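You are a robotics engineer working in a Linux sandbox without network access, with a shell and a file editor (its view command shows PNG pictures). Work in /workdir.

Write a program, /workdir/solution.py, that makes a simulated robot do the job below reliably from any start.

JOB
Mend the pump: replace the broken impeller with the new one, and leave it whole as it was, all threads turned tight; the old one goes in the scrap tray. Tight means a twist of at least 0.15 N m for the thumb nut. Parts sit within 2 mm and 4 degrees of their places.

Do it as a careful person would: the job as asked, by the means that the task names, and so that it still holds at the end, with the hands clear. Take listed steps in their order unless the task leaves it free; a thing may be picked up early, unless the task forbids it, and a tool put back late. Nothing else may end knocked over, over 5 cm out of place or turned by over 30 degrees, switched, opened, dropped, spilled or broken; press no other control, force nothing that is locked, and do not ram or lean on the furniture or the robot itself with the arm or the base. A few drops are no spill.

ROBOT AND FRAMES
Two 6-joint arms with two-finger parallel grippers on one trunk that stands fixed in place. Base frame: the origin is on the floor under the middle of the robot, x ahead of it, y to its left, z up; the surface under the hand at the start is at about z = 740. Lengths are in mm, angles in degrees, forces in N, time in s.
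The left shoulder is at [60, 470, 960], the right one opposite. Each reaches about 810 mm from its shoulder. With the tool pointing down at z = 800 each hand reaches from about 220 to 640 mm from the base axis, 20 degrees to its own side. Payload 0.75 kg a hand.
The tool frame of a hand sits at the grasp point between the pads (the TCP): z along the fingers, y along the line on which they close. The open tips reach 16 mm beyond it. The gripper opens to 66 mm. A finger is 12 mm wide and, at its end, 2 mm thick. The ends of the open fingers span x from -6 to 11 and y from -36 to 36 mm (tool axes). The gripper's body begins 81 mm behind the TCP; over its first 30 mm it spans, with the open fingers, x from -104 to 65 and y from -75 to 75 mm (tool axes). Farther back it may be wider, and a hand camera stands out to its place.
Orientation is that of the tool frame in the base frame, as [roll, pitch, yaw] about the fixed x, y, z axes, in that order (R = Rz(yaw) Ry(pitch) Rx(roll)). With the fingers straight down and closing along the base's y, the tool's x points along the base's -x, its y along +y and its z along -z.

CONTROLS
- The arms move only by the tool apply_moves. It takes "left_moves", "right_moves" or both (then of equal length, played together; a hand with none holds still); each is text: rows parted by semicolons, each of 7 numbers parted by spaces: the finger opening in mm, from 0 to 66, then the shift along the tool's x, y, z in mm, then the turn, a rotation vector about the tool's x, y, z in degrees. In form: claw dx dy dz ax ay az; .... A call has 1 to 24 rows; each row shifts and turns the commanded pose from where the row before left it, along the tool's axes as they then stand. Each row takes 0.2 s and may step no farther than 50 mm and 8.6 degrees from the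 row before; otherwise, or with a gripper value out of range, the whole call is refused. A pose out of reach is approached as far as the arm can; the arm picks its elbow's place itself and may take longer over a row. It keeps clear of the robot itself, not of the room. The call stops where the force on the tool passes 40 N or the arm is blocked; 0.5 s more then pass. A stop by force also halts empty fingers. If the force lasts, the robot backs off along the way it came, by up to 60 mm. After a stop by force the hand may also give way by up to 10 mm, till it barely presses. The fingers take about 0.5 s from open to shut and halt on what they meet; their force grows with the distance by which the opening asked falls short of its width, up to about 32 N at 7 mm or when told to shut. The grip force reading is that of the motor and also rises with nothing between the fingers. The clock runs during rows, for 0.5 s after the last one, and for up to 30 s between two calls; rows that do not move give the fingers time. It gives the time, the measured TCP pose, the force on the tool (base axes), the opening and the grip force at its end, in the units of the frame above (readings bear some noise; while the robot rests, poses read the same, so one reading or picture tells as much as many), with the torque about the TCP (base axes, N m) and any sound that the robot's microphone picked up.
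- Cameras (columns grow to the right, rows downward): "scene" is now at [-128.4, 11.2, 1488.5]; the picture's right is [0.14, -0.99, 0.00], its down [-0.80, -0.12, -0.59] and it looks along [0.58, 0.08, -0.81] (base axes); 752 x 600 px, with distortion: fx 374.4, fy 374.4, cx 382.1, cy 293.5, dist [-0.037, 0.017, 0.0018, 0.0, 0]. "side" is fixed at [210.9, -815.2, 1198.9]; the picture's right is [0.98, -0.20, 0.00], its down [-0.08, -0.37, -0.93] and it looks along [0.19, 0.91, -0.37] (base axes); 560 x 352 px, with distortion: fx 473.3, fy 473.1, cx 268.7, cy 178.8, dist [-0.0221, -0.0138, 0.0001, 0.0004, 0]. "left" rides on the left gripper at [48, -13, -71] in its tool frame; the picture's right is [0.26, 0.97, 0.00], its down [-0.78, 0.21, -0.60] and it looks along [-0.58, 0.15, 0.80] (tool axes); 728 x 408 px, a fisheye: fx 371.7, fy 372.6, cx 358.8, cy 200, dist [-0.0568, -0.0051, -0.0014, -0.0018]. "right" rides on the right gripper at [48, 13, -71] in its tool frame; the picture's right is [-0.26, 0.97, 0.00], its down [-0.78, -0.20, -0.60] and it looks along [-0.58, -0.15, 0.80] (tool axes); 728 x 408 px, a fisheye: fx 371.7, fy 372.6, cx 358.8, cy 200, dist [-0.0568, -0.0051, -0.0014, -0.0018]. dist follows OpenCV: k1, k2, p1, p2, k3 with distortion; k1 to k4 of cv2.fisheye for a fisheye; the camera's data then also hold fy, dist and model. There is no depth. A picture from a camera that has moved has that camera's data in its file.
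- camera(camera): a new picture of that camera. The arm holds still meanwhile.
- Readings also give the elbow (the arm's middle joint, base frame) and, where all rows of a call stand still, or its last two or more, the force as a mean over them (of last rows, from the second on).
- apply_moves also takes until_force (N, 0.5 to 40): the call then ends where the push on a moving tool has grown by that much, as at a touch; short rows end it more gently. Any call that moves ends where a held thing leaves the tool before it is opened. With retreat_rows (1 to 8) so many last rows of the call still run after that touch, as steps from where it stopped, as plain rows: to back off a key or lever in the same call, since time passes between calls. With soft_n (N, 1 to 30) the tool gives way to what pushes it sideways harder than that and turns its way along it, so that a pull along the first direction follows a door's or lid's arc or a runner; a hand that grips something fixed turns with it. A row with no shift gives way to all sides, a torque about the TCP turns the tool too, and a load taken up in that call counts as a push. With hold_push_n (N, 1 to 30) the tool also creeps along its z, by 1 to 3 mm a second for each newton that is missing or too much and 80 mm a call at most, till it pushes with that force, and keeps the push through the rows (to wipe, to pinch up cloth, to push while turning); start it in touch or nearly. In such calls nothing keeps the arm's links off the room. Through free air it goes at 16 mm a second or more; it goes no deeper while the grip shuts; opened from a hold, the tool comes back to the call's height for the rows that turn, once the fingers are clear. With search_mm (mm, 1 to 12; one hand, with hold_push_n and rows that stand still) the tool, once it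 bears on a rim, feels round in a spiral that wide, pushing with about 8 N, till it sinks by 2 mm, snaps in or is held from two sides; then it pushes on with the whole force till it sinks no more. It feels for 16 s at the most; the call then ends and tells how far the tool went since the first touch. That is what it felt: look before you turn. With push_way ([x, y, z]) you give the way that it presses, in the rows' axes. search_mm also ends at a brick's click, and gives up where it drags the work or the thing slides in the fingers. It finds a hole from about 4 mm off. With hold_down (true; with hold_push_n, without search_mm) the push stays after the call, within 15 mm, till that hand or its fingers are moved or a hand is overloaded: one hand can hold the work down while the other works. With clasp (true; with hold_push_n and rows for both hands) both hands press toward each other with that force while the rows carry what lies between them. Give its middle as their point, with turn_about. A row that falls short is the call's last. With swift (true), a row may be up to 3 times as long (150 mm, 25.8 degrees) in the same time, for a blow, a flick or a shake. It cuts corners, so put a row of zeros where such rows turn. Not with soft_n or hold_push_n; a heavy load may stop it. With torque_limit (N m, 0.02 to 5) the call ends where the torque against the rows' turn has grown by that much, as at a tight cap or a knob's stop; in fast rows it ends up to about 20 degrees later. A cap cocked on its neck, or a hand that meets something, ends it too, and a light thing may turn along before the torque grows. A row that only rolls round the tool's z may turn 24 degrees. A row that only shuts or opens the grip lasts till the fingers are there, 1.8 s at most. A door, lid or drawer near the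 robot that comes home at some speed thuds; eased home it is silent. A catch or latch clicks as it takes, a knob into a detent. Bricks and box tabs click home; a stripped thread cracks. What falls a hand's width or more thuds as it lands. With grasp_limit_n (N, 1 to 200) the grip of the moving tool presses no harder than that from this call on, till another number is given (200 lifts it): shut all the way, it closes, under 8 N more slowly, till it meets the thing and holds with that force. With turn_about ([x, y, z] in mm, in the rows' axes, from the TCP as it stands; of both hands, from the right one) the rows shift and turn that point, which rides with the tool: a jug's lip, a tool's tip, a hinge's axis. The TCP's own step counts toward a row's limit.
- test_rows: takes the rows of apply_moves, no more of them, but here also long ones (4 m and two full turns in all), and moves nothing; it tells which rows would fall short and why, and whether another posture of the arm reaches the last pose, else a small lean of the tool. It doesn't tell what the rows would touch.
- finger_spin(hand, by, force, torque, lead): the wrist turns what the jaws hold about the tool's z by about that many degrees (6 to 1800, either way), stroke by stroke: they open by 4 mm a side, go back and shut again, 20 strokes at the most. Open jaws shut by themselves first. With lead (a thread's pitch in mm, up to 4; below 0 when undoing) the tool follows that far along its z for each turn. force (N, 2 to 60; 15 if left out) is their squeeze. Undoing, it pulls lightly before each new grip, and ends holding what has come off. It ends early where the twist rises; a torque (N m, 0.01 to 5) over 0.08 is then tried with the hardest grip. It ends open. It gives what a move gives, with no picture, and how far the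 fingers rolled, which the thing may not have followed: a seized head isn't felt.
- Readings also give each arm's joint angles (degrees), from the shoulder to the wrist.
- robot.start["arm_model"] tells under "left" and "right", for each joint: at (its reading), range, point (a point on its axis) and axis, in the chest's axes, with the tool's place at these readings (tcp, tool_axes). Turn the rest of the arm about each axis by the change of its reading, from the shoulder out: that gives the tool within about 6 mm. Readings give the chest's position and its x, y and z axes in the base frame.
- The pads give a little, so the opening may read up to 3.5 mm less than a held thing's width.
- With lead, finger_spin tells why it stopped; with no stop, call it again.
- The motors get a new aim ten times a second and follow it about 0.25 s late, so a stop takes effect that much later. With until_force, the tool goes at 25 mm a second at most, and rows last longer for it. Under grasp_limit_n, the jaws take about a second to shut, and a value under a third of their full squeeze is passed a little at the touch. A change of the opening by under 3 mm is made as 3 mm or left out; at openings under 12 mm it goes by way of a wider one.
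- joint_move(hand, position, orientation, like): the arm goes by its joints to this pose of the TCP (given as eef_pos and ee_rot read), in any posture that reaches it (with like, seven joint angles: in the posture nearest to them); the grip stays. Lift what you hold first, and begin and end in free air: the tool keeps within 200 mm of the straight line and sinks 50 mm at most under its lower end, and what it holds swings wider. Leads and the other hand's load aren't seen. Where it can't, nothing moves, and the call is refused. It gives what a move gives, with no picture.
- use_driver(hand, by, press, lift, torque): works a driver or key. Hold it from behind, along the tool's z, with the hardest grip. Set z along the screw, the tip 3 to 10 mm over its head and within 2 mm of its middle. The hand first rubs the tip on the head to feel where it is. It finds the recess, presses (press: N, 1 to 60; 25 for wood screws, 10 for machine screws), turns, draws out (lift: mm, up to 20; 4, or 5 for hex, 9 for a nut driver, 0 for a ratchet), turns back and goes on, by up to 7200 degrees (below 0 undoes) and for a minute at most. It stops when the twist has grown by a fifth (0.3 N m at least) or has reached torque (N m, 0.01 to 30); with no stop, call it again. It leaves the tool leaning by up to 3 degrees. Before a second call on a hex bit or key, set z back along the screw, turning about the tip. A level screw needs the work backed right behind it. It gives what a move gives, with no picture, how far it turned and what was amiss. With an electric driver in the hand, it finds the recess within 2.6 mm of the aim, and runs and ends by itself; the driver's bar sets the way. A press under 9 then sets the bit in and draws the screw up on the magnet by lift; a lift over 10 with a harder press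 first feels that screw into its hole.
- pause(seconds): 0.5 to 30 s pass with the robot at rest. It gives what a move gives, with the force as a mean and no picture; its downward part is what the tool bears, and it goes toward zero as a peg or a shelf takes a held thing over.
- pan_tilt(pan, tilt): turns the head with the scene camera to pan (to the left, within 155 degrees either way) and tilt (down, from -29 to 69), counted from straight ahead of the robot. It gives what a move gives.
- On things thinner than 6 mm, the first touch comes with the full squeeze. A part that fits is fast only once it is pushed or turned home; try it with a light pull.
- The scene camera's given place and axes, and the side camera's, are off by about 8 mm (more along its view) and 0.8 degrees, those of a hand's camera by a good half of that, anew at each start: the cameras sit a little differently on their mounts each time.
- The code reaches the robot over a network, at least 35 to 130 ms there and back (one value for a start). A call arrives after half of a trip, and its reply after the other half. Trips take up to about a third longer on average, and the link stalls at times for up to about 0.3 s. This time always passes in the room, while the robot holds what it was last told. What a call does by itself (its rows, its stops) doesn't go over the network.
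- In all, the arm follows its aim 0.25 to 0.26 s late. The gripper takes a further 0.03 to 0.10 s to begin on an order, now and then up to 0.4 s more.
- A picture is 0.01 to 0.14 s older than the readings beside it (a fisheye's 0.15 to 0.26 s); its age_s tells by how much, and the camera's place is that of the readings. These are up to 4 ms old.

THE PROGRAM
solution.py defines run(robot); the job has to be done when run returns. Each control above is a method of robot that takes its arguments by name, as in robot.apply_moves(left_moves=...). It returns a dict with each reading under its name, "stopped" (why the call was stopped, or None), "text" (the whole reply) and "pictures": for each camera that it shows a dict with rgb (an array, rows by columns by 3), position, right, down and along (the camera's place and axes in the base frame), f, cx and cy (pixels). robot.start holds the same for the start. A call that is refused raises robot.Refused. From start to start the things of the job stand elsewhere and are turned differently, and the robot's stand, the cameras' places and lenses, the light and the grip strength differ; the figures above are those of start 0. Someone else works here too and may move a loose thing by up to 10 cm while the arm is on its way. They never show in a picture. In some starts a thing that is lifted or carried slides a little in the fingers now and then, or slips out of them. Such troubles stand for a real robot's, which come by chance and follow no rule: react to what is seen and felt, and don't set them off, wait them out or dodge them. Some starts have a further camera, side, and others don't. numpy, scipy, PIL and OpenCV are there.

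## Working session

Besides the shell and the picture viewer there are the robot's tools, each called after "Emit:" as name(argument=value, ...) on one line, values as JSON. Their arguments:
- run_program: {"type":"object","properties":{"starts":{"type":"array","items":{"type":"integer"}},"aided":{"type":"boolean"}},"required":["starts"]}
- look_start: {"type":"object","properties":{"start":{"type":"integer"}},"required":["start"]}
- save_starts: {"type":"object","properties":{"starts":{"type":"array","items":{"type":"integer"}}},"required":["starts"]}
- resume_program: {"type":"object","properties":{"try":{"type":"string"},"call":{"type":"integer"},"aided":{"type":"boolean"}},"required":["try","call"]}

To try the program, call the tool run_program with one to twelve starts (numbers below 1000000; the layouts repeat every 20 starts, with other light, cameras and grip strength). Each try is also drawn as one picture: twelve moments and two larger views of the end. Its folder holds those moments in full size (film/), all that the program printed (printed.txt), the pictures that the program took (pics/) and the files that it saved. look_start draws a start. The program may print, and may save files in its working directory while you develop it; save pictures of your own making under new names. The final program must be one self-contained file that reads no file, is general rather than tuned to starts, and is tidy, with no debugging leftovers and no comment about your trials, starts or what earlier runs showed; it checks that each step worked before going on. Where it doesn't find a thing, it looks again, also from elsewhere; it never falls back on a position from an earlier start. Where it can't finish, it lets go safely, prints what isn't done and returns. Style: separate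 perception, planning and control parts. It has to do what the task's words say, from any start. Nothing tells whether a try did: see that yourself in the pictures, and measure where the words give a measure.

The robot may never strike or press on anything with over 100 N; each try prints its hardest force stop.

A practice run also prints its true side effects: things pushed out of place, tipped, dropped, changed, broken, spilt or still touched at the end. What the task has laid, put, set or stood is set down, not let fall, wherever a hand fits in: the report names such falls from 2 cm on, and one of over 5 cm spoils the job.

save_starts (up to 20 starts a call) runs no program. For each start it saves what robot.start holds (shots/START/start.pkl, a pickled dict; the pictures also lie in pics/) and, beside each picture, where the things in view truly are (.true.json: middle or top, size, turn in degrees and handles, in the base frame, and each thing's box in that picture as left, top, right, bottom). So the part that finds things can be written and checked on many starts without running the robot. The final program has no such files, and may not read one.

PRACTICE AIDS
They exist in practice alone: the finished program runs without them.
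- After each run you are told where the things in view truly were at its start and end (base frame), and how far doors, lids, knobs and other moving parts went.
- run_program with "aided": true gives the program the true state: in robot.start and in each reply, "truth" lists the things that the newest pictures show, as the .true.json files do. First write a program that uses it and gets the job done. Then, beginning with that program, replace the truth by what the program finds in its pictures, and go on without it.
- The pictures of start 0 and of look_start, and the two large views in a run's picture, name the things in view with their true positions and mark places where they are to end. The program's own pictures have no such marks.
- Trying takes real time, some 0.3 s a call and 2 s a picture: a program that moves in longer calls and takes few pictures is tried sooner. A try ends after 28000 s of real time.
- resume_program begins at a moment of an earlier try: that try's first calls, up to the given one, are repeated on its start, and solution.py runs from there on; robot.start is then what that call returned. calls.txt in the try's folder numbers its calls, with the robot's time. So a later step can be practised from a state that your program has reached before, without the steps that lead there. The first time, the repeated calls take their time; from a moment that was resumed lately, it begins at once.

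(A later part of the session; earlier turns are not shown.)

```bash
cd /workdir; cat > /tmp/summ.py <<'E'
import json,pickle,glob,numpy as np
for s in range(20):
    st=pickle.load(open(f'shots/{s}/start.pkl','rb'))
    th={}
    for f in sorted(glob.glob(f'shots/{s}/pics/*.true.json')):
        for t in json.load(open(f))['things']:
            k=(t['name'],tuple(t.get('centre',t.get('top',[0]))))
            th[k]=t
    print('==',s,list(st['pictures']),st['left_eef_pos'],st['right_eef_pos'],st['head pan, tilt'],st['chest position'], st['pictures']['scene']['position'])
    for (n,c),t in th.items():
        if any(w in n for w in ['pump','impeller','nut','tray','board']): print('   ',n,c,t.get('size'),t.get('yaw'),t.get('foot_top_z'))
    print('    others:',[(n,c) for (n,c) in th if not any(w in n for w in ['pump','impeller','nut','tray','board'])])
E
python3 /tmp/summ.py
```

```text
== 0 ['scene', 'right', 'left', 'side'] [359.4, 213.8, 1017.0] [274.8, -90.5, 1071.6] [8.2, 54.0] [-0.1, -0.0, 960.0] [-128.4   11.2 1488.5]
    pump motor (335.0, 4.0, 784.0) [150.0, 130.0, 88.0] -74.0 [740.0, 828.0]
    pump cover (347.0, 5.0, 835.0) [117.0, 98.0, 55.0] -74.0 [808.0, 863.0]
    new impeller (309.0, 265.0, 757.0) [46.0, 46.0, 22.0] 24.0 [746.0, 768.0]
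    thumb nut (385.0, 18.0, 831.0) [24.0, 24.0, 36.0] -74.0 [813.0, 849.0]
    thumb nut (301.0, 43.0, 831.0) [24.0, 24.0, 36.0] -74.0 [813.0, 849.0]
    thumb nut (327.0, -47.0, 831.0) [24.0, 24.0, 36.0] -74.0 [813.0, 849.0]
    broken impeller (334.0, 5.0, 822.0) [44.0, 44.0, 22.0] -74.0 [811.0, 833.0]
    scrap tray (509.0, -221.0, 744.0) [136.0, 106.0] 78.0 None
    brown parts board (379.0, 228.0, 749.0) [210.0, 300.0, 18.0] -91.0 [740.0, 758.0]
    scrap tray (509.0, -221.0, 755.0) [150.0, 120.0, 30.0] -102.0 [740.0, 770.0]
    others: [('folded work shorts', (412.0, 537.0, 764.0)), ('folded work shorts', (402.0, 532.0, 748.0)), ('blue work shorts', (714.0, 286.0, 774.0)), ('black plug', (310.0, -418.0, 770.0)), ('green plug', (348.0, -418.0, 770.0))]
== 1 ['scene', 'right', 'left', 'side'] [346.5, 234.3, 1046.9] [341.3, -85.3, 969.6] [9.0, 49.6] [-0.0, -0.0, 959.9] [-123.9   13.2 1494.7]
    pump motor (314.0, 7.0, 784.0) [150.0, 130.0, 88.0] -73.0 [740.0, 828.0]
    pump cover (326.0, 8.0, 835.0) [117.0, 98.0, 55.0] -73.0 [808.0, 863.0]
    new impeller (368.0, 306.0, 757.0) [46.0, 46.0, 22.0] -99.0 [746.0, 768.0]
    thumb nut (364.0, 22.0, 831.0) [24.0, 24.0, 36.0] -73.0 [813.0, 849.0]
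    thumb nut (279.0, 45.0, 831.0) [24.0, 24.0, 36.0] -73.0 [813.0, 849.0]
    thumb nut (307.0, -45.0, 831.0) [24.0, 24.0, 36.0] -73.0 [813.0, 849.0]
    broken impeller (313.0, 7.0, 822.0) [44.0, 44.0, 22.0] -73.0 [811.0, 833.0]
    scrap tray (339.0, -194.0, 744.0) [136.0, 106.0] 95.0 None
    scrap tray (339.0, -194.0, 755.0) [150.0, 120.0, 30.0] -85.0 [740.0, 770.0]
    brown parts board (400.0, 240.0, 749.0) [210.0, 300.0, 18.0] -90.0 [740.0, 758.0]
    pump leaflet (698.0, -79.0, 873.0) [420.0, 193.0, 265.0] -90.0 [740.0, 1005.0]
    others: [('green plug', (348.0, -418.0, 770.0)), ('black plug', (310.0, -418.0, 770.0)), ('brown plug', (386.0, -418.0, 770.0)), ('blue plug', (424.0, -418.0, 770.0)), ('folded work shorts', (412.0, 537.0, 764.0))]
== 2 ['scene', 'right', 'left', 'side'] [342.1, 84.2, 969.5] [295.8, -194.9, 1087.5] [-15.9, 39.5] [0.1, -0.0, 959.9] [-117.1  -25.5 1510.5]
    pump motor (468.0, -80.0, 784.0) [150.0, 130.0, 88.0] -75.0 [740.0, 828.0]
    pump cover (480.0, -79.0, 835.0) [117.0, 98.0, 55.0] -75.0 [808.0, 863.0]
    new impeller (500.0, 193.0, 757.0) [46.0, 46.0, 22.0] 165.0 [746.0, 768.0]
    thumb nut (518.0, -66.0, 831.0) [24.0, 24.0, 36.0] -75.0 [813.0, 849.0]
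    thumb nut (434.0, -40.0, 831.0) [24.0, 24.0, 36.0] -75.0 [813.0, 849.0]
    thumb nut (459.0, -131.0, 831.0) [24.0, 24.0, 36.0] -75.0 [813.0, 849.0]
    scrap tray (648.0, -232.0, 744.0) [136.0, 106.0] 108.0 None
    brown parts board (560.0, 137.0, 749.0) [210.0, 300.0, 18.0] -89.0 [740.0, 758.0]
    others: []
== 3 ['scene', 'right', 'left', 'side'] [338.8, 101.3, 1016.6] [411.2, -256.9, 1035.4] [-7.1, 43.8] [0.0, 0.1, 960.1] [-117.8  -11.1 1503.4]
    pump motor (418.0, -97.0, 784.0) [150.0, 130.0, 88.0] -117.0 [740.0, 828.0]
    pump cover (427.0, -105.0, 835.0) [117.0, 98.0, 55.0] -117.0 [808.0, 863.0]
    new impeller (457.0, 161.0, 757.0) [46.0, 46.0, 22.0] -102.0 [746.0, 768.0]
    thumb nut (464.0, -120.0, 831.0) [24.0, 24.0, 36.0] -117.0 [813.0, 849.0]
    thumb nut (419.0, -45.0, 831.0) [24.0, 24.0, 36.0] -117.0 [813.0, 849.0]
    thumb nut (377.0, -129.0, 831.0) [24.0, 24.0, 36.0] -117.0 [813.0, 849.0]
    broken impeller (417.0, -96.0, 822.0) [44.0, 44.0, 22.0] -117.0 [811.0, 833.0]
    scrap tray (333.0, -290.0, 744.0) [136.0, 106.0] 92.0 None
    brown parts board (400.0, 127.0, 749.0) [210.0, 300.0, 18.0] -88.0 [740.0, 758.0]
    scrap tray (333.0, -290.0, 755.0) [150.0, 120.0, 30.0] -88.0 [740.0, 770.0]
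    pump leaflet (682.0, -180.0, 873.0) [420.0, 193.0, 265.0] -89.0 [740.0, 1005.0]
    others: [('blue plug', (424.0, -518.0, 770.0)), ('brown plug', (386.0, -518.0, 770.0)), ('green plug', (348.0, -518.0, 770.0)), ('black plug', (310.0, -518.0, 770.0)), ('folded work shorts', (412.0, 437.0, 764.0))]
== 4 ['scene', 'right', 'left', 'side'] [274.6, 91.0, 1062.2] [270.2, -103.7, 1056.7] [9.1, 49.2] [0.1, -0.0, 960.2] [-123.5   13.4 1495.2]
    pump motor (424.0, -44.0, 784.0) [150.0, 130.0, 88.0] -77.0 [740.0, 828.0]
    pump cover (436.0, -43.0, 835.0) [117.0, 98.0, 55.0] -77.0 [808.0, 863.0]
    new impeller (517.0, 238.0, 757.0) [46.0, 46.0, 22.0] -123.0 [746.0, 768.0]
    thumb nut (474.0, -31.0, 831.0) [24.0, 24.0, 36.0] -77.0 [813.0, 849.0]
    thumb nut (391.0, -3.0, 831.0) [24.0, 24.0, 36.0] -77.0 [813.0, 849.0]
    thumb nut (413.0, -95.0, 831.0) [24.0, 24.0, 36.0] -77.0 [813.0, 849.0]
    scrap tray (608.0, -259.0, 744.0) [136.0, 106.0] 60.0 None
    brown parts board (552.0, 175.0, 749.0) [210.0, 300.0, 18.0] -90.0 [740.0, 758.0]
    others: []
== 5 ['scene', 'right', 'left', 'side'] [337.5, 104.4, 1030.2] [469.6, -368.8, 1013.2] [-10.5, 45.1] [-0.0, 0.0, 959.9] [-119.8  -16.2 1501.5]
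    pump motor (489.0, -101.0, 784.0) [150.0, 130.0, 88.0] -126.0 [740.0, 828.0]
    pump cover (497.0, -109.0, 835.0) [117.0, 98.0, 55.0] -126.0 [808.0, 863.0]
    new impeller (352.0, 146.0, 757.0) [46.0, 46.0, 22.0] 3.0 [746.0, 768.0]
    thumb nut (531.0, -131.0, 831.0) [24.0, 24.0, 36.0] -126.0 [813.0, 849.0]
    thumb nut (499.0, -49.0, 831.0) [24.0, 24.0, 36.0] -126.0 [813.0, 849.0]
    thumb nut (443.0, -126.0, 831.0) [24.0, 24.0, 36.0] -126.0 [813.0, 849.0]
    scrap tray (506.0, -320.0, 744.0) [136.0, 106.0] 115.0 None
    scrap tray (506.0, -320.0, 755.0) [150.0, 120.0, 30.0] -65.0 [740.0, 770.0]
    brown parts board (370.0, 133.0, 749.0) [210.0, 300.0, 18.0] -92.0 [740.0, 758.0]
    pump leaflet (709.0, -194.0, 873.0) [420.0, 193.0, 265.0] -90.0 [740.0, 1005.0]
    others: [('blue plug', (424.0, -518.0, 770.0)), ('brown plug', (386.0, -518.0, 770.0)), ('green plug', (348.0, -518.0, 770.0)), ('black plug', (310.0, -518.0, 770.0)), ('folded work shorts', (412.0, 437.0, 764.0))]
== 6 ['scene', 'right', 'left', 'side'] [482.3, 361.3, 991.7] [282.0, -61.1, 1064.1] [3.3, 56.8] [-0.1, 0.1, 959.9] [-131.2    4.2 1484.5]
    pump motor (369.0, 68.0, 784.0) [150.0, 130.0, 88.0] -72.0 [740.0, 828.0]
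    pump cover (381.0, 69.0, 835.0) [117.0, 98.0, 55.0] -72.0 [808.0, 863.0]
    new impeller (507.0, 336.0, 757.0) [46.0, 46.0, 22.0] -36.0 [746.0, 768.0]
    thumb nut (418.0, 84.0, 831.0) [24.0, 24.0, 36.0] -72.0 [813.0, 849.0]
    thumb nut (333.0, 105.0, 831.0) [24.0, 24.0, 36.0] -72.0 [813.0, 849.0]
    thumb nut (363.0, 16.0, 831.0) [24.0, 24.0, 36.0] -72.0 [813.0, 849.0]
    scrap tray (427.0, -126.0, 744.0) [136.0, 106.0] 91.0 None
    brown parts board (450.0, 290.0, 749.0) [210.0, 300.0, 18.0] -90.0 [740.0, 758.0]
    scrap tray (427.0, -126.0, 755.0) [150.0, 120.0, 30.0] -89.0 [740.0, 770.0]
    others: [('folded work shorts', (462.0, 587.0, 764.0)), ('folded work shorts', (452.0, 582.0, 748.0)), ('blue work shorts', (764.0, 336.0, 774.0)), ('black plug', (360.0, -368.0, 770.0)), ('green plug', (398.0, -368.0, 770.0)), ('brown plug', (436.0, -368.0, 770.0))]
== 7 ['scene', 'right', 'left', 'side'] [328.1, 133.3, 1009.5] [448.7, -279.0, 996.7] [3.8, 58.2] [0.0, 0.0, 959.9] [-132.9    4.8 1482.9]
    pump motor (425.0, -45.0, 784.0) [150.0, 130.0, 88.0] -80.0 [740.0, 828.0]
    pump cover (437.0, -45.0, 835.0) [117.0, 98.0, 55.0] -80.0 [808.0, 863.0]
    new impeller (485.0, 201.0, 757.0) [46.0, 46.0, 22.0] -54.0 [746.0, 768.0]
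    thumb nut (476.0, -36.0, 831.0) [24.0, 24.0, 36.0] -80.0 [813.0, 849.0]
    thumb nut (395.0, -2.0, 831.0) [24.0, 24.0, 36.0] -80.0 [813.0, 849.0]
    thumb nut (411.0, -95.0, 831.0) [24.0, 24.0, 36.0] -80.0 [813.0, 849.0]
    scrap tray (383.0, -234.0, 744.0) [136.0, 106.0] 106.0 None
    scrap tray (383.0, -234.0, 755.0) [150.0, 120.0, 30.0] -74.0 [740.0, 770.0]
    brown parts board (450.0, 190.0, 749.0) [210.0, 300.0, 18.0] -90.0 [740.0, 758.0]
    pump leaflet (754.0, -135.0, 873.0) [420.0, 193.0, 265.0] -86.0 [740.0, 1005.0]
    others: [('brown plug', (436.0, -468.0, 770.0)), ('blue plug', (474.0, -468.0, 770.0)), ('green plug', (398.0, -468.0, 770.0)), ('black plug', (360.0, -468.0, 770.0))]
== 8 ['scene', 'right', 'left', 'side'] [384.4, 161.4, 970.1] [387.4, -154.8, 970.0] [4.9, 52.4] [0.0, 0.0, 959.9] [-126.1    6.9 1490.7]
    pump motor (331.0, -42.0, 784.0) [150.0, 130.0, 88.0] -100.0 [740.0, 828.0]
    pump cover (342.0, -46.0, 835.0) [117.0, 98.0, 55.0] -100.0 [808.0, 863.0]
    new impeller (361.0, 206.0, 757.0) [46.0, 46.0, 22.0] -154.0 [746.0, 768.0]
    thumb nut (382.0, -51.0, 831.0) [24.0, 24.0, 36.0] -100.0 [813.0, 849.0]
    thumb nut (317.0, 8.0, 831.0) [24.0, 24.0, 36.0] -100.0 [813.0, 849.0]
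    thumb nut (301.0, -85.0, 831.0) [24.0, 24.0, 36.0] -100.0 [813.0, 849.0]
    broken impeller (330.0, -41.0, 822.0) [44.0, 44.0, 22.0] -100.0 [811.0, 833.0]
    scrap tray (386.0, -233.0, 744.0) [136.0, 106.0] 93.0 None
    brown parts board (400.0, 190.0, 749.0) [210.0, 300.0, 18.0] -90.0 [740.0, 758.0]
    scrap tray (386.0, -233.0, 755.0) [150.0, 120.0, 30.0] -87.0 [740.0, 770.0]
    pump leaflet (693.0, -158.0, 873.0) [420.0, 193.0, 265.0] -88.0 [740.0, 1005.0]
    others: [('brown plug', (386.0, -468.0, 770.0)), ('green plug', (348.0, -468.0, 770.0)), ('blue plug', (424.0, -468.0, 770.0)), ('black plug', (310.0, -468.0, 770.0)), ('blue work shorts', (714.0, 236.0, 774.0))]
== 9 ['scene', 'right', 'left', 'side'] [274.0, 94.1, 1075.5] [294.8, -196.2, 1091.5] [5.5, 44.1] [0.1, 0.0, 960.2] [-117.8    8.6 1503. ]
    pump motor (387.0, -74.0, 784.0) [150.0, 130.0, 88.0] -99.0 [740.0, 828.0]
    pump cover (399.0, -78.0, 835.0) [117.0, 98.0, 55.0] -99.0 [808.0, 863.0]
    new impeller (453.0, 178.0, 757.0) [46.0, 46.0, 22.0] -101.0 [746.0, 768.0]
    thumb nut (438.0, -82.0, 831.0) [24.0, 24.0, 36.0] -99.0 [813.0, 849.0]
    thumb nut (373.0, -24.0, 831.0) [24.0, 24.0, 36.0] -99.0 [813.0, 849.0]
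    thumb nut (358.0, -117.0, 831.0) [24.0, 24.0, 36.0] -99.0 [813.0, 849.0]
    broken impeller (386.0, -73.0, 822.0) [44.0, 44.0, 22.0] -99.0 [811.0, 833.0]
    scrap tray (503.0, -265.0, 744.0) [136.0, 106.0] 76.0 None
    brown parts board (450.0, 140.0, 749.0) [210.0, 300.0, 18.0] -90.0 [740.0, 758.0]
    scrap tray (503.0, -265.0, 755.0) [150.0, 120.0, 30.0] -104.0 [740.0, 770.0]
    others: [('black plug', (360.0, -518.0, 770.0))]
== 10 ['scene', 'right', 'left', 'side'] [314.0, 162.9, 1030.8] [330.9, -123.2, 1041.2] [-5.2, 53.3] [0.0, -0.1, 960.1] [-127.2   -7.2 1489.4]
    pump motor (453.0, 27.0, 784.0) [150.0, 130.0, 88.0] -101.0 [740.0, 828.0]
    pump cover (464.0, 23.0, 835.0) [117.0, 98.0, 55.0] -101.0 [808.0, 863.0]
    new impeller (459.0, 282.0, 757.0) [46.0, 46.0, 22.0] -171.0 [746.0, 768.0]
    thumb nut (504.0, 17.0, 831.0) [24.0, 24.0, 36.0] -101.0 [813.0, 849.0]
    thumb nut (440.0, 78.0, 831.0) [24.0, 24.0, 36.0] -101.0 [813.0, 849.0]
    thumb nut (422.0, -15.0, 831.0) [24.0, 24.0, 36.0] -101.0 [813.0, 849.0]
    scrap tray (379.0, -179.0, 744.0) [136.0, 106.0] 121.0 None
    scrap tray (379.0, -179.0, 755.0) [150.0, 120.0, 30.0] -59.0 [740.0, 770.0]
    brown parts board (450.0, 240.0, 749.0) [210.0, 300.0, 18.0] -90.0 [740.0, 758.0]
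    others: [('black plug', (360.0, -418.0, 770.0)), ('green plug', (398.0, -418.0, 770.0)), ('brown plug', (436.0, -418.0, 770.0)), ('blue plug', (474.0, -418.0, 770.0))]
== 11 ['scene', 'right', 'left', 'side'] [287.2, 35.0, 1037.9] [352.7, -225.3, 1060.0] [-2.7, 34.7] [0.0, -0.2, 960.1] [-110.2   -4.6 1518.3]
    pump motor (550.0, -130.0, 784.0) [150.0, 130.0, 88.0] -41.0 [740.0, 828.0]
    pump cover (560.0, -122.0, 835.0) [117.0, 98.0, 55.0] -41.0 [808.0, 863.0]
    new impeller (494.0, 127.0, 757.0) [46.0, 46.0, 22.0] 122.0 [746.0, 768.0]
    thumb nut (584.0, -91.0, 831.0) [24.0, 24.0, 36.0] -41.0 [813.0, 849.0]
    thumb nut (500.0, -116.0, 831.0) [24.0, 24.0, 36.0] -41.0 [813.0, 849.0]
    thumb nut (572.0, -177.0, 831.0) [24.0, 24.0, 36.0] -41.0 [813.0, 849.0]
    scrap tray (543.0, -339.0, 744.0) [136.0, 106.0] 66.0 None
    brown parts board (450.0, 90.0, 749.0) [210.0, 300.0, 18.0] -90.0 [740.0, 758.0]
    scrap tray (543.0, -339.0, 755.0) [150.0, 120.0, 30.0] -114.0 [740.0, 770.0]
    others: [('black plug', (360.0, -568.0, 770.0)), ('green plug', (398.0, -568.0, 770.0))]
== 12 ['scene', 'right', 'left', 'side'] [277.2, 84.6, 1063.6] [369.3, -194.5, 995.9] [1.2, 49.5] [0.0, 0.0, 960.0] [-122.8    1.7 1494.8]
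    pump motor (414.0, -94.0, 784.0) [150.0, 130.0, 88.0] -99.0 [740.0, 828.0]
    pump cover (426.0, -98.0, 835.0) [117.0, 98.0, 55.0] -99.0 [808.0, 863.0]
    new impeller (406.0, 178.0, 757.0) [46.0, 46.0, 22.0] -178.0 [746.0, 768.0]
    thumb nut (466.0, -102.0, 831.0) [24.0, 24.0, 36.0] -99.0 [813.0, 849.0]
    thumb nut (399.0, -44.0, 831.0) [24.0, 24.0, 36.0] -99.0 [813.0, 849.0]
    thumb nut (385.0, -138.0, 831.0) [24.0, 24.0, 36.0] -99.0 [813.0, 849.0]
    broken impeller (413.0, -93.0, 822.0) [44.0, 44.0, 22.0] -99.0 [811.0, 833.0]
    scrap tray (358.0, -281.0, 744.0) [136.0, 106.0] 98.0 None
    scrap tray (358.0, -281.0, 755.0) [150.0, 120.0, 30.0] -82.0 [740.0, 770.0]
    brown parts board (398.0, 128.0, 749.0) [210.0, 300.0, 18.0] -90.0 [740.0, 758.0]
    pump leaflet (706.0, -207.0, 873.0) [420.0, 193.0, 265.0] -91.0 [740.0, 1005.0]
    others: [('brown plug', (386.0, -518.0, 770.0)), ('green plug', (348.0, -518.0, 770.0)), ('blue plug', (424.0, -518.0, 770.0)), ('black plug', (310.0, -518.0, 770.0))]
== 13 ['scene', 'right', 'left', 'side'] [364.6, 205.4, 1042.9] [275.4, -85.7, 1062.2] [13.1, 42.7] [-0.0, 0.0, 960.0] [-118.6   20.6 1505.2]
    pump motor (422.0, 57.0, 784.0) [150.0, 130.0, 88.0] -122.0 [740.0, 828.0]
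    pump cover (431.0, 48.0, 835.0) [117.0, 98.0, 55.0] -122.0 [808.0, 863.0]
    new impeller (513.0, 314.0, 757.0) [46.0, 46.0, 22.0] -173.0 [746.0, 768.0]
    thumb nut (466.0, 29.0, 831.0) [24.0, 24.0, 36.0] -122.0 [813.0, 849.0]
    thumb nut (428.0, 108.0, 831.0) [24.0, 24.0, 36.0] -122.0 [813.0, 849.0]
    thumb nut (378.0, 28.0, 831.0) [24.0, 24.0, 36.0] -122.0 [813.0, 849.0]
    scrap tray (404.0, -144.0, 744.0) [136.0, 106.0] 99.0 None
    brown parts board (445.0, 279.0, 749.0) [210.0, 300.0, 18.0] -89.0 [740.0, 758.0]
    scrap tray (404.0, -144.0, 755.0) [150.0, 120.0, 30.0] -81.0 [740.0, 770.0]
    others: [('black plug', (360.0, -368.0, 770.0)), ('green plug', (398.0, -368.0, 770.0)), ('brown plug', (436.0, -368.0, 770.0)), ('blue plug', (474.0, -368.0, 770.0))]
== 14 ['scene', 'right', 'left', 'side'] [382.5, 224.5, 1010.7] [340.5, -91.1, 999.7] [16.6, 48.4] [0.0, 0.1, 959.9] [-125.1   24.4 1496.5]
    pump motor (431.0, 67.0, 784.0) [150.0, 130.0, 88.0] -106.0 [740.0, 828.0]
    pump cover (442.0, 61.0, 835.0) [117.0, 98.0, 55.0] -106.0 [808.0, 863.0]
    new impeller (446.0, 300.0, 757.0) [46.0, 46.0, 22.0] -141.0 [746.0, 768.0]
    thumb nut (481.0, 52.0, 831.0) [24.0, 24.0, 36.0] -106.0 [813.0, 849.0]
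    thumb nut (424.0, 118.0, 831.0) [24.0, 24.0, 36.0] -106.0 [813.0, 849.0]
    thumb nut (397.0, 28.0, 831.0) [24.0, 24.0, 36.0] -106.0 [813.0, 849.0]
    scrap tray (475.0, -143.0, 744.0) [136.0, 106.0] 102.0 None
    brown parts board (405.0, 283.0, 749.0) [210.0, 300.0, 18.0] -88.0 [740.0, 758.0]
    scrap tray (475.0, -143.0, 755.0) [150.0, 120.0, 30.0] -78.0 [740.0, 770.0]
    pump leaflet (709.0, -46.0, 873.0) [420.0, 193.0, 265.0] -90.0 [740.0, 1005.0]
    others: [('green plug', (348.0, -368.0, 770.0)), ('black plug', (310.0, -368.0, 770.0)), ('brown plug', (386.0, -368.0, 770.0)), ('blue plug', (424.0, -368.0, 770.0)), ('blue work shorts', (714.0, 336.0, 774.0))]
== 15 ['scene', 'right', 'left', 'side'] [326.6, 135.1, 1028.7] [328.1, -129.5, 1034.3] [6.2, 54.6] [-0.1, 0.1, 959.9] [-128.9    8.4 1487.5]
    pump motor (441.0, 19.0, 784.0) [150.0, 130.0, 88.0] -59.0 [740.0, 828.0]
    pump cover (452.0, 24.0, 835.0) [117.0, 98.0, 55.0] -59.0 [808.0, 863.0]
    new impeller (420.0, 258.0, 757.0) [46.0, 46.0, 22.0] 88.0 [746.0, 768.0]
    thumb nut (485.0, 47.0, 831.0) [24.0, 24.0, 36.0] -59.0 [813.0, 849.0]
    thumb nut (398.0, 48.0, 831.0) [24.0, 24.0, 36.0] -59.0 [813.0, 849.0]
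    thumb nut (447.0, -32.0, 831.0) [24.0, 24.0, 36.0] -59.0 [813.0, 849.0]
    scrap tray (530.0, -216.0, 744.0) [136.0, 106.0] 116.0 None
    brown parts board (450.0, 240.0, 749.0) [210.0, 300.0, 18.0] -90.0 [740.0, 758.0]
    scrap tray (530.0, -216.0, 755.0) [150.0, 120.0, 30.0] -64.0 [740.0, 770.0]
    others: [('black plug', (360.0, -418.0, 770.0)), ('green plug', (398.0, -418.0, 770.0)), ('brown plug', (436.0, -418.0, 770.0)), ('blue plug', (474.0, -418.0, 770.0))]
== 16 ['scene', 'right', 'left', 'side'] [335.4, 111.0, 1012.4] [359.5, -265.8, 1008.8] [2.9, 59.1] [-0.1, -0.0, 960.2] [-134.1    3.7 1481.6]
    pump motor (414.0, -89.0, 784.0) [150.0, 130.0, 88.0] -77.0 [740.0, 828.0]
    pump cover (426.0, -89.0, 835.0) [117.0, 98.0, 55.0] -77.0 [808.0, 863.0]
    new impeller (480.0, 167.0, 757.0) [46.0, 46.0, 22.0] -12.0 [746.0, 768.0]
    thumb nut (465.0, -77.0, 831.0) [24.0, 24.0, 36.0] -77.0 [813.0, 849.0]
    thumb nut (382.0, -48.0, 831.0) [24.0, 24.0, 36.0] -77.0 [813.0, 849.0]
    thumb nut (403.0, -140.0, 831.0) [24.0, 24.0, 36.0] -77.0 [813.0, 849.0]
    scrap tray (377.0, -299.0, 744.0) [136.0, 106.0] 101.0 None
    scrap tray (377.0, -299.0, 755.0) [150.0, 120.0, 30.0] -79.0 [740.0, 770.0]
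    brown parts board (451.0, 136.0, 749.0) [210.0, 300.0, 18.0] -91.0 [740.0, 758.0]
    pump leaflet (666.0, -208.0, 873.0) [420.0, 193.0, 265.0] -87.0 [740.0, 1005.0]
    others: [('black plug', (360.0, -518.0, 770.0)), ('green plug', (398.0, -518.0, 770.0)), ('brown plug', (436.0, -518.0, 770.0)), ('blue plug', (474.0, -518.0, 770.0)), ('folded work shorts', (462.0, 437.0, 764.0))]
== 17 ['scene', 'right', 'left', 'side'] [324.4, 140.6, 1058.8] [319.3, -150.7, 1028.9] [-14.1, 62.3] [-0.1, 0.2, 960.1] [-140.3  -16.7 1477.6]
    pump motor (356.0, -40.0, 784.0) [150.0, 130.0, 88.0] -58.0 [740.0, 828.0]
    pump cover (368.0, -35.0, 835.0) [117.0, 98.0, 55.0] -58.0 [808.0, 863.0]
    new impeller (428.0, 222.0, 757.0) [46.0, 46.0, 22.0] -15.0 [746.0, 768.0]
    thumb nut (401.0, -12.0, 831.0) [24.0, 24.0, 36.0] -58.0 [813.0, 849.0]
    thumb nut (313.0, -11.0, 831.0) [24.0, 24.0, 36.0] -58.0 [813.0, 849.0]
    thumb nut (363.0, -91.0, 831.0) [24.0, 24.0, 36.0] -58.0 [813.0, 849.0]
    broken impeller (355.0, -39.0, 822.0) [44.0, 44.0, 22.0] -58.0 [811.0, 833.0]
    scrap tray (434.0, -239.0, 744.0) [136.0, 106.0] 95.0 None
    scrap tray (434.0, -239.0, 755.0) [150.0, 120.0, 30.0] -85.0 [740.0, 770.0]
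    brown parts board (391.0, 181.0, 749.0) [210.0, 300.0, 18.0] -91.0 [740.0, 758.0]
    pump leaflet (714.0, -147.0, 873.0) [420.0, 193.0, 265.0] -89.0 [740.0, 1005.0]
    others: [('black plug', (310.0, -468.0, 770.0)), ('green plug', (348.0, -468.0, 770.0)), ('brown plug', (386.0, -468.0, 770.0)), ('blue plug', (424.0, -468.0, 770.0))]
== 18 ['scene', 'right', 'left', 'side'] [359.4, 286.5, 1088.3] [341.4, -85.7, 1022.3] [1.8, 45.2] [0.0, 0.1, 960.2] [-118.5    2.8 1501.3]
    pump motor (386.0, 67.0, 784.0) [150.0, 130.0, 88.0] -104.0 [740.0, 828.0]
    pump cover (397.0, 62.0, 835.0) [117.0, 98.0, 55.0] -104.0 [808.0, 863.0]
    new impeller (457.0, 346.0, 757.0) [46.0, 46.0, 22.0] -71.0 [746.0, 768.0]
    thumb nut (436.0, 54.0, 831.0) [24.0, 24.0, 36.0] -104.0 [813.0, 849.0]
    thumb nut (376.0, 118.0, 831.0) [24.0, 24.0, 36.0] -104.0 [813.0, 849.0]
    thumb nut (353.0, 27.0, 831.0) [24.0, 24.0, 36.0] -104.0 [813.0, 849.0]
    scrap tray (328.0, -151.0, 744.0) [136.0, 106.0] 85.0 None
    scrap tray (328.0, -151.0, 755.0) [150.0, 120.0, 30.0] -95.0 [740.0, 770.0]
    brown parts board (399.0, 286.0, 749.0) [210.0, 300.0, 18.0] -90.0 [740.0, 758.0]
    pump leaflet (706.0, -34.0, 873.0) [420.0, 193.0, 265.0] -87.0 [740.0, 1005.0]
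    others: [('green plug', (348.0, -368.0, 770.0)), ('black plug', (310.0, -368.0, 770.0)), ('brown plug', (386.0, -368.0, 770.0)), ('blue plug', (424.0, -368.0, 770.0)), ('folded work shorts', (412.0, 587.0, 764.0))]
== 19 ['scene', 'right', 'left', 'side'] [306.9, 177.7, 1086.5] [387.4, -152.4, 969.7] [11.8, 55.1] [-0.0, -0.1, 960.2] [-130.8   15.9 1486.8]
    pump motor (330.0, 19.0, 784.0) [150.0, 130.0, 88.0] -69.0 [740.0, 828.0]
    pump cover (342.0, 21.0, 835.0) [117.0, 98.0, 55.0] -69.0 [808.0, 863.0]
    new impeller (350.0, 251.0, 757.0) [46.0, 46.0, 22.0] 156.0 [746.0, 768.0]
    thumb nut (379.0, 38.0, 831.0) [24.0, 24.0, 36.0] -69.0 [813.0, 849.0]
    thumb nut (293.0, 55.0, 831.0) [24.0, 24.0, 36.0] -69.0 [813.0, 849.0]
    thumb nut (327.0, -33.0, 831.0) [24.0, 24.0, 36.0] -69.0 [813.0, 849.0]
    broken impeller (329.0, 20.0, 822.0) [44.0, 44.0, 22.0] -69.0 [811.0, 833.0]
    scrap tray (392.0, -194.0, 744.0) [136.0, 106.0] 126.0 None
    scrap tray (392.0, -194.0, 755.0) [150.0, 120.0, 30.0] -54.0 [740.0, 770.0]
    pump leaflet (699.0, -88.0, 873.0) [420.0, 193.0, 265.0] -90.0 [740.0, 1005.0]
    brown parts board (400.0, 240.0, 749.0) [210.0, 300.0, 18.0] -90.0 [740.0, 758.0]
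    others: [('brown plug', (386.0, -418.0, 770.0)), ('blue plug', (424.0, -418.0, 770.0)), ('green plug', (348.0, -418.0, 770.0)), ('black plug', (310.0, -418.0, 770.0))]
```

```bash
cd /workdir; mkdir -p view; python3 -c "
import cv2,numpy as np
ims=[cv2.imread(f'shots/{s}/pics/000_scene.png') for s in range(20)]
print([i.shape for i in ims])
for k in range(0,20,6):
    g=ims[k:k+6]
    while len(g)<6: g.append(np.zeros_like(ims[0]))
    g=[cv2.resize(x,(752,600))[:480] for x in g]
    cv2.imwrite(f'view/scenes{k}.png',np.vstack([np.hstack(g[:2]),np.hstack(g[2:4]),np.hstack(g[4:])]))
"
```

```text
[(600, 752, 3), (600, 752, 3), (600, 752, 3), (600, 752, 3), (600, 752, 3), (600, 752, 3), (600, 752, 3), (600, 752, 3), (600, 752, 3), (600, 752, 3), (600, 752, 3), (600, 752, 3), (600, 752, 3), (600, 752, 3), (600, 752, 3), (600, 752, 3), (600, 752, 3), (600, 752, 3), (600, 752, 3), (600, 752, 3)]
```

View /workdir/view/scenes0.png

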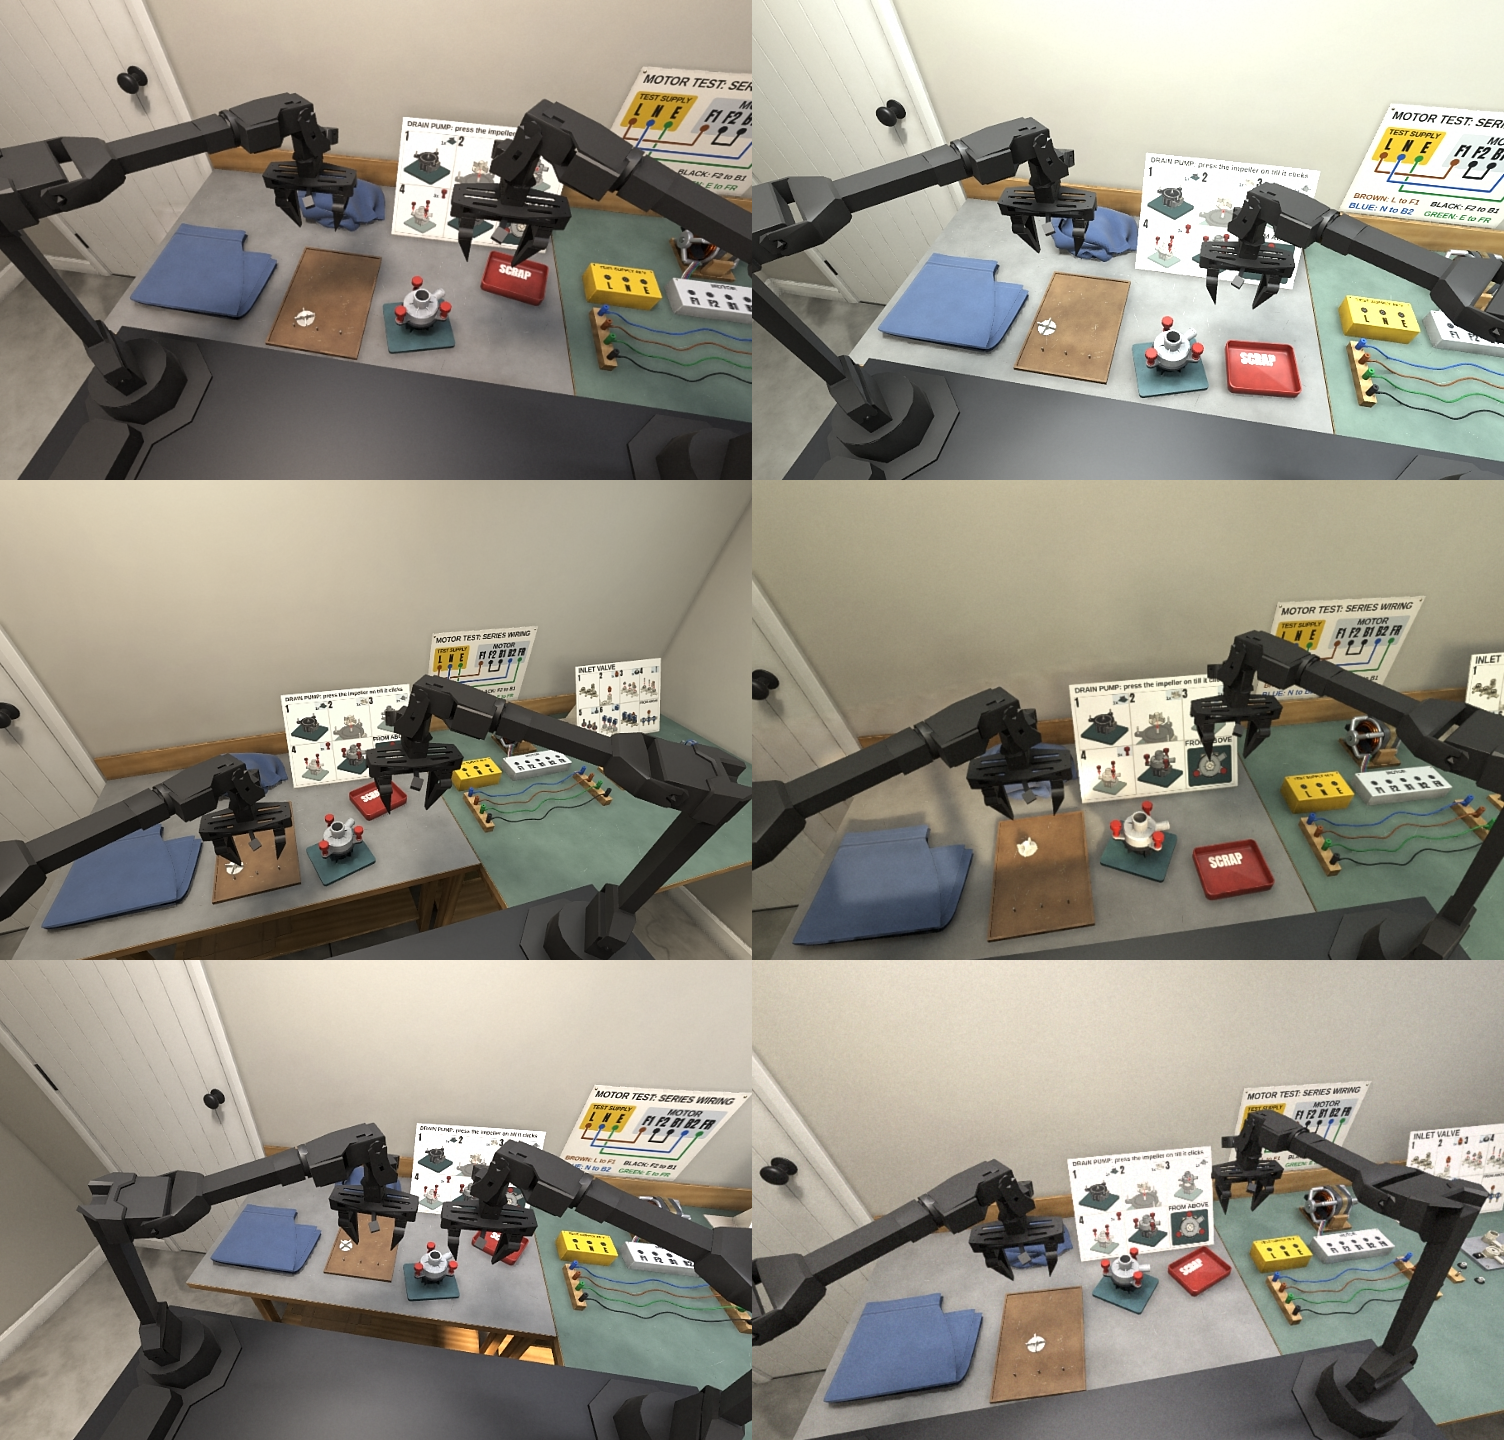

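View /workdir/view/scenes6.png

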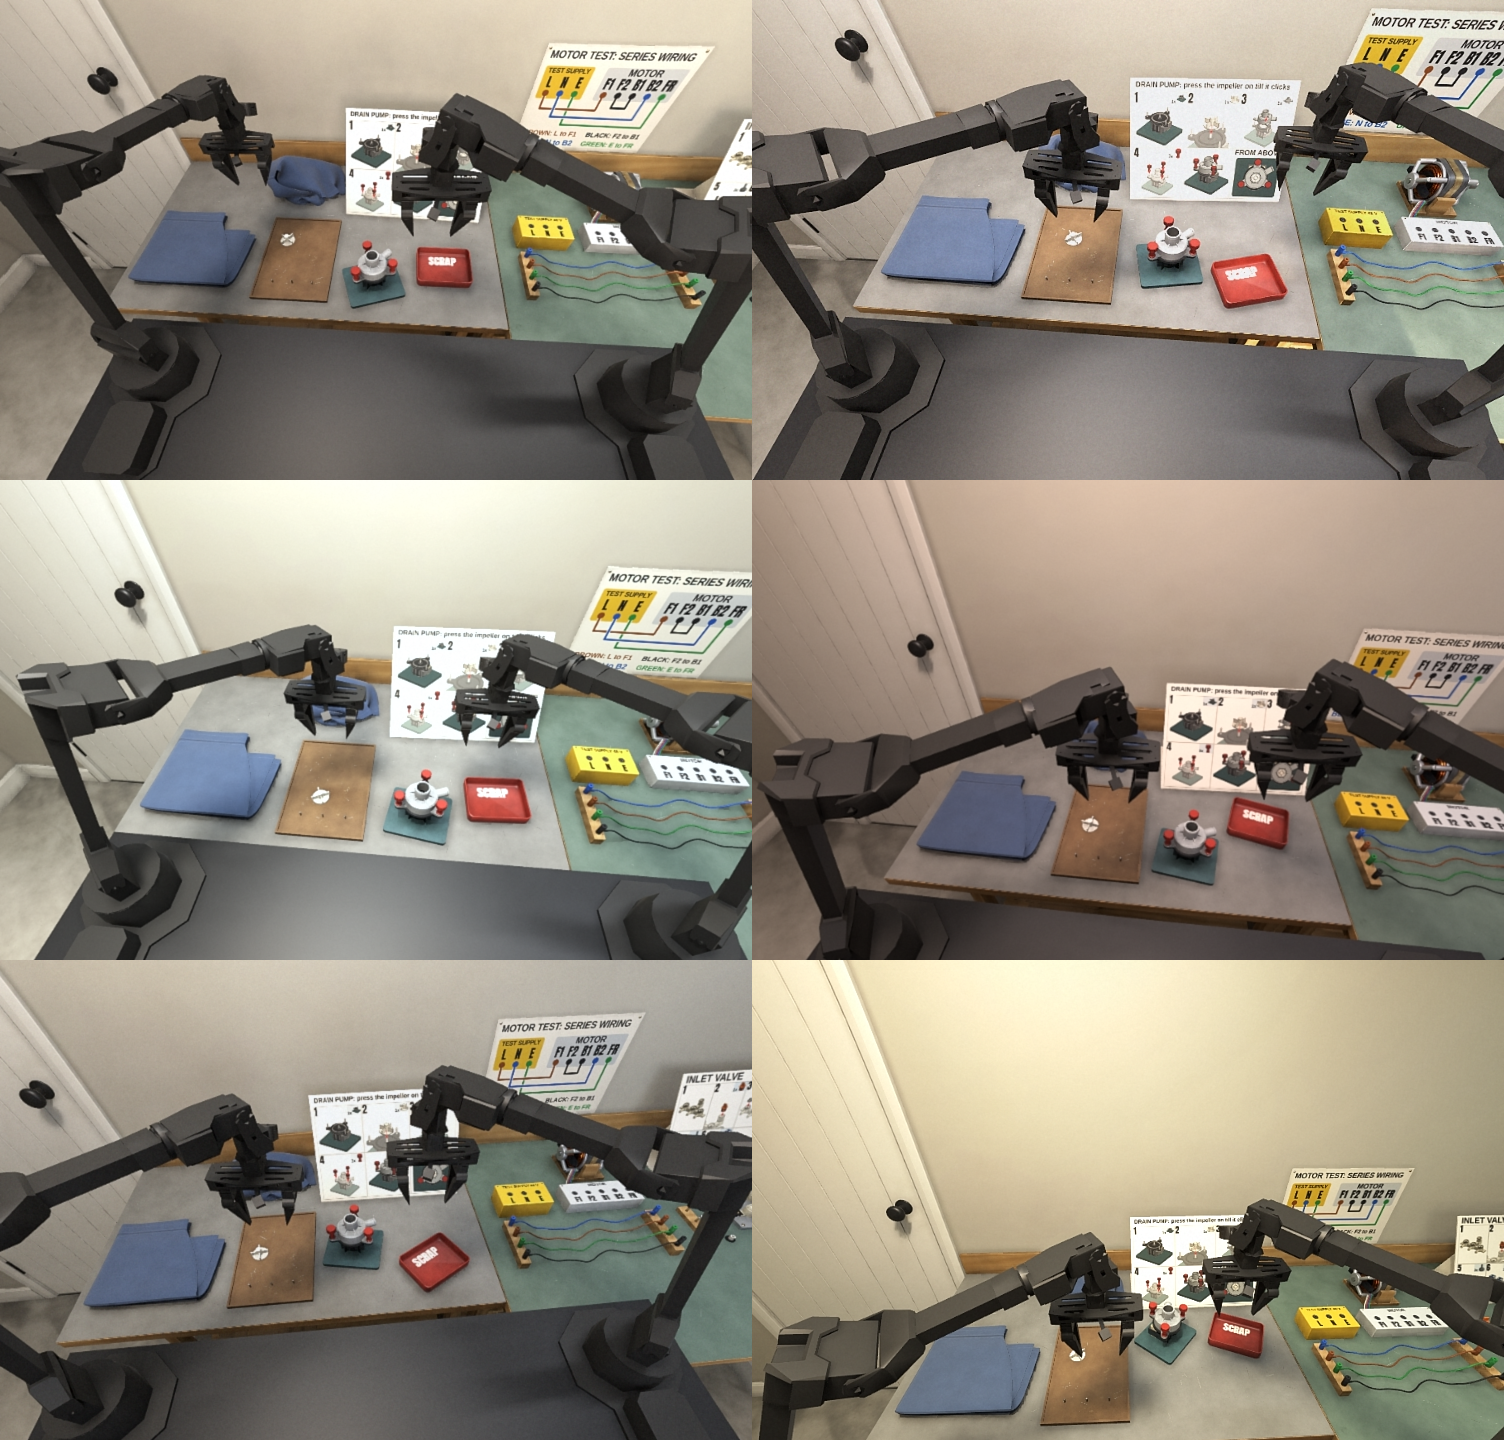

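```bash
cd /workdir; mkdir -p dev; cat > dev/base0.py <<'E'
import numpy as np, json, pickle, time
from scipy.spatial.transform import Rotation as Rot
np.set_printoptions(precision=2, suppress=True, linewidth=200)
def rpy(r): return Rot.from_euler('xyz', r, degrees=True).as_matrix()
def down(yaw=0.0, lean=0.0):
    # lean>0 : tool z leans forward
    return Rot.from_euler('z', yaw, degrees=True).as_matrix() @ Rot.from_euler('y', -lean, degrees=True).as_matrix() @ np.diag([-1.,1,-1])
class Arm:
    def __init__(s, robot, side):
        s.robot=robot; s.side=side; s.upd(robot.start); s.cp=s.p.copy(); s.cR=s.R.copy(); s.claw=66
    def upd(s, r):
        s.r=r; s.p=np.array(r[s.side+'_eef_pos']); s.R=rpy(r[s.side+'_ee_rot']); s.gap=r[s.side+'_finger_gap']; s.f=np.array(r[s.side+'_force'])
    def rows(s,p,R,claw,step=40,astep=8):
        rv=Rot.from_matrix(s.cR.T@R).as_rotvec(degrees=True); d=p-s.cp
        n=int(max(1,np.ceil(np.linalg.norm(d)/step),np.ceil(np.linalg.norm(rv)/astep)))
        out=[]; Rc=s.cR.copy()
        for i in range(n):
            out.append([claw,*(Rc.T@(d/n)),*(rv/n)]); Rc=Rc@Rot.from_rotvec(rv/n,degrees=True).as_matrix()
        return out
    def go(s,p,R=None,claw=None,step=40,astep=8,**kw):
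        p=np.array(p,float); R=s.cR if R is None else R; s.claw=s.claw if claw is None else claw
        rows=s.rows(p,R,s.claw,step,astep)
        for k in range(0,len(rows),24):
            r=s.robot.apply_moves(**{s.side+'_moves':';'.join(' '.join('%.3f'%v for v in x) for x in rows[k:k+24])},**kw)
        s.cp=p; s.cR=R; s.upd(r)
        print(s.side,'t',r['time'],'cmd',p,'err',s.p-p,'rot err',Rot.from_matrix(s.R@R.T).as_rotvec(degrees=True),'F',s.f,'gap',s.gap,'stop',r['stopped'],list(r.get('pictures',{})))
        return r
E
cat dev/base0.py > solution.py; cat >> solution.py <<'E'
def run(robot):
    st=robot.start
    print(st.keys()); print(st['truth'])
    L=Arm(robot,'left'); Rr=Arm(robot,'right')
    r=L.go([330,330,1000],down())
    print(r['text']); print(r.keys())
    r=Rr.go([480,-90,930],down(0,35))
    r=robot.camera(camera='right'); print(r['text']); print(r.keys())
    r=Rr.go([500,-170,900],down(0,30)); robot.camera(camera='right')
    r=Rr.go([500,0,900],down(0,30)); robot.camera(camera='right')
    r=Rr.go([335,4,940],down(0,0)); robot.camera(camera='right')
    r=Rr.go([335,4,895],down(0,0)); robot.camera(camera='right')
    r=Rr.go([335,4,895],down(60,0)); robot.camera(camera='right')
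    r=Rr.go([335,4,895],down(-60,0)); robot.camera(camera='right')
    r=Rr.go([335,-100,895],down(90,0)); robot.camera(camera='right')
    r=Rr.go([335,-200,950],down(0,0))
    r=L.go([309,265,850],down()); robot.camera(camera='left')
    r=L.go([309,265,800],down()); robot.camera(camera='left')
    r=L.go([280,228,800],down()); robot.camera(camera='left')
    r=L.go([280,228,800],down(),claw=24); robot.camera(camera='left')
    r=L.go([280,228,800],down(),claw=0); r=robot.camera(camera='left')
    print(r['truth'])
E
```

```text
(no output)
```

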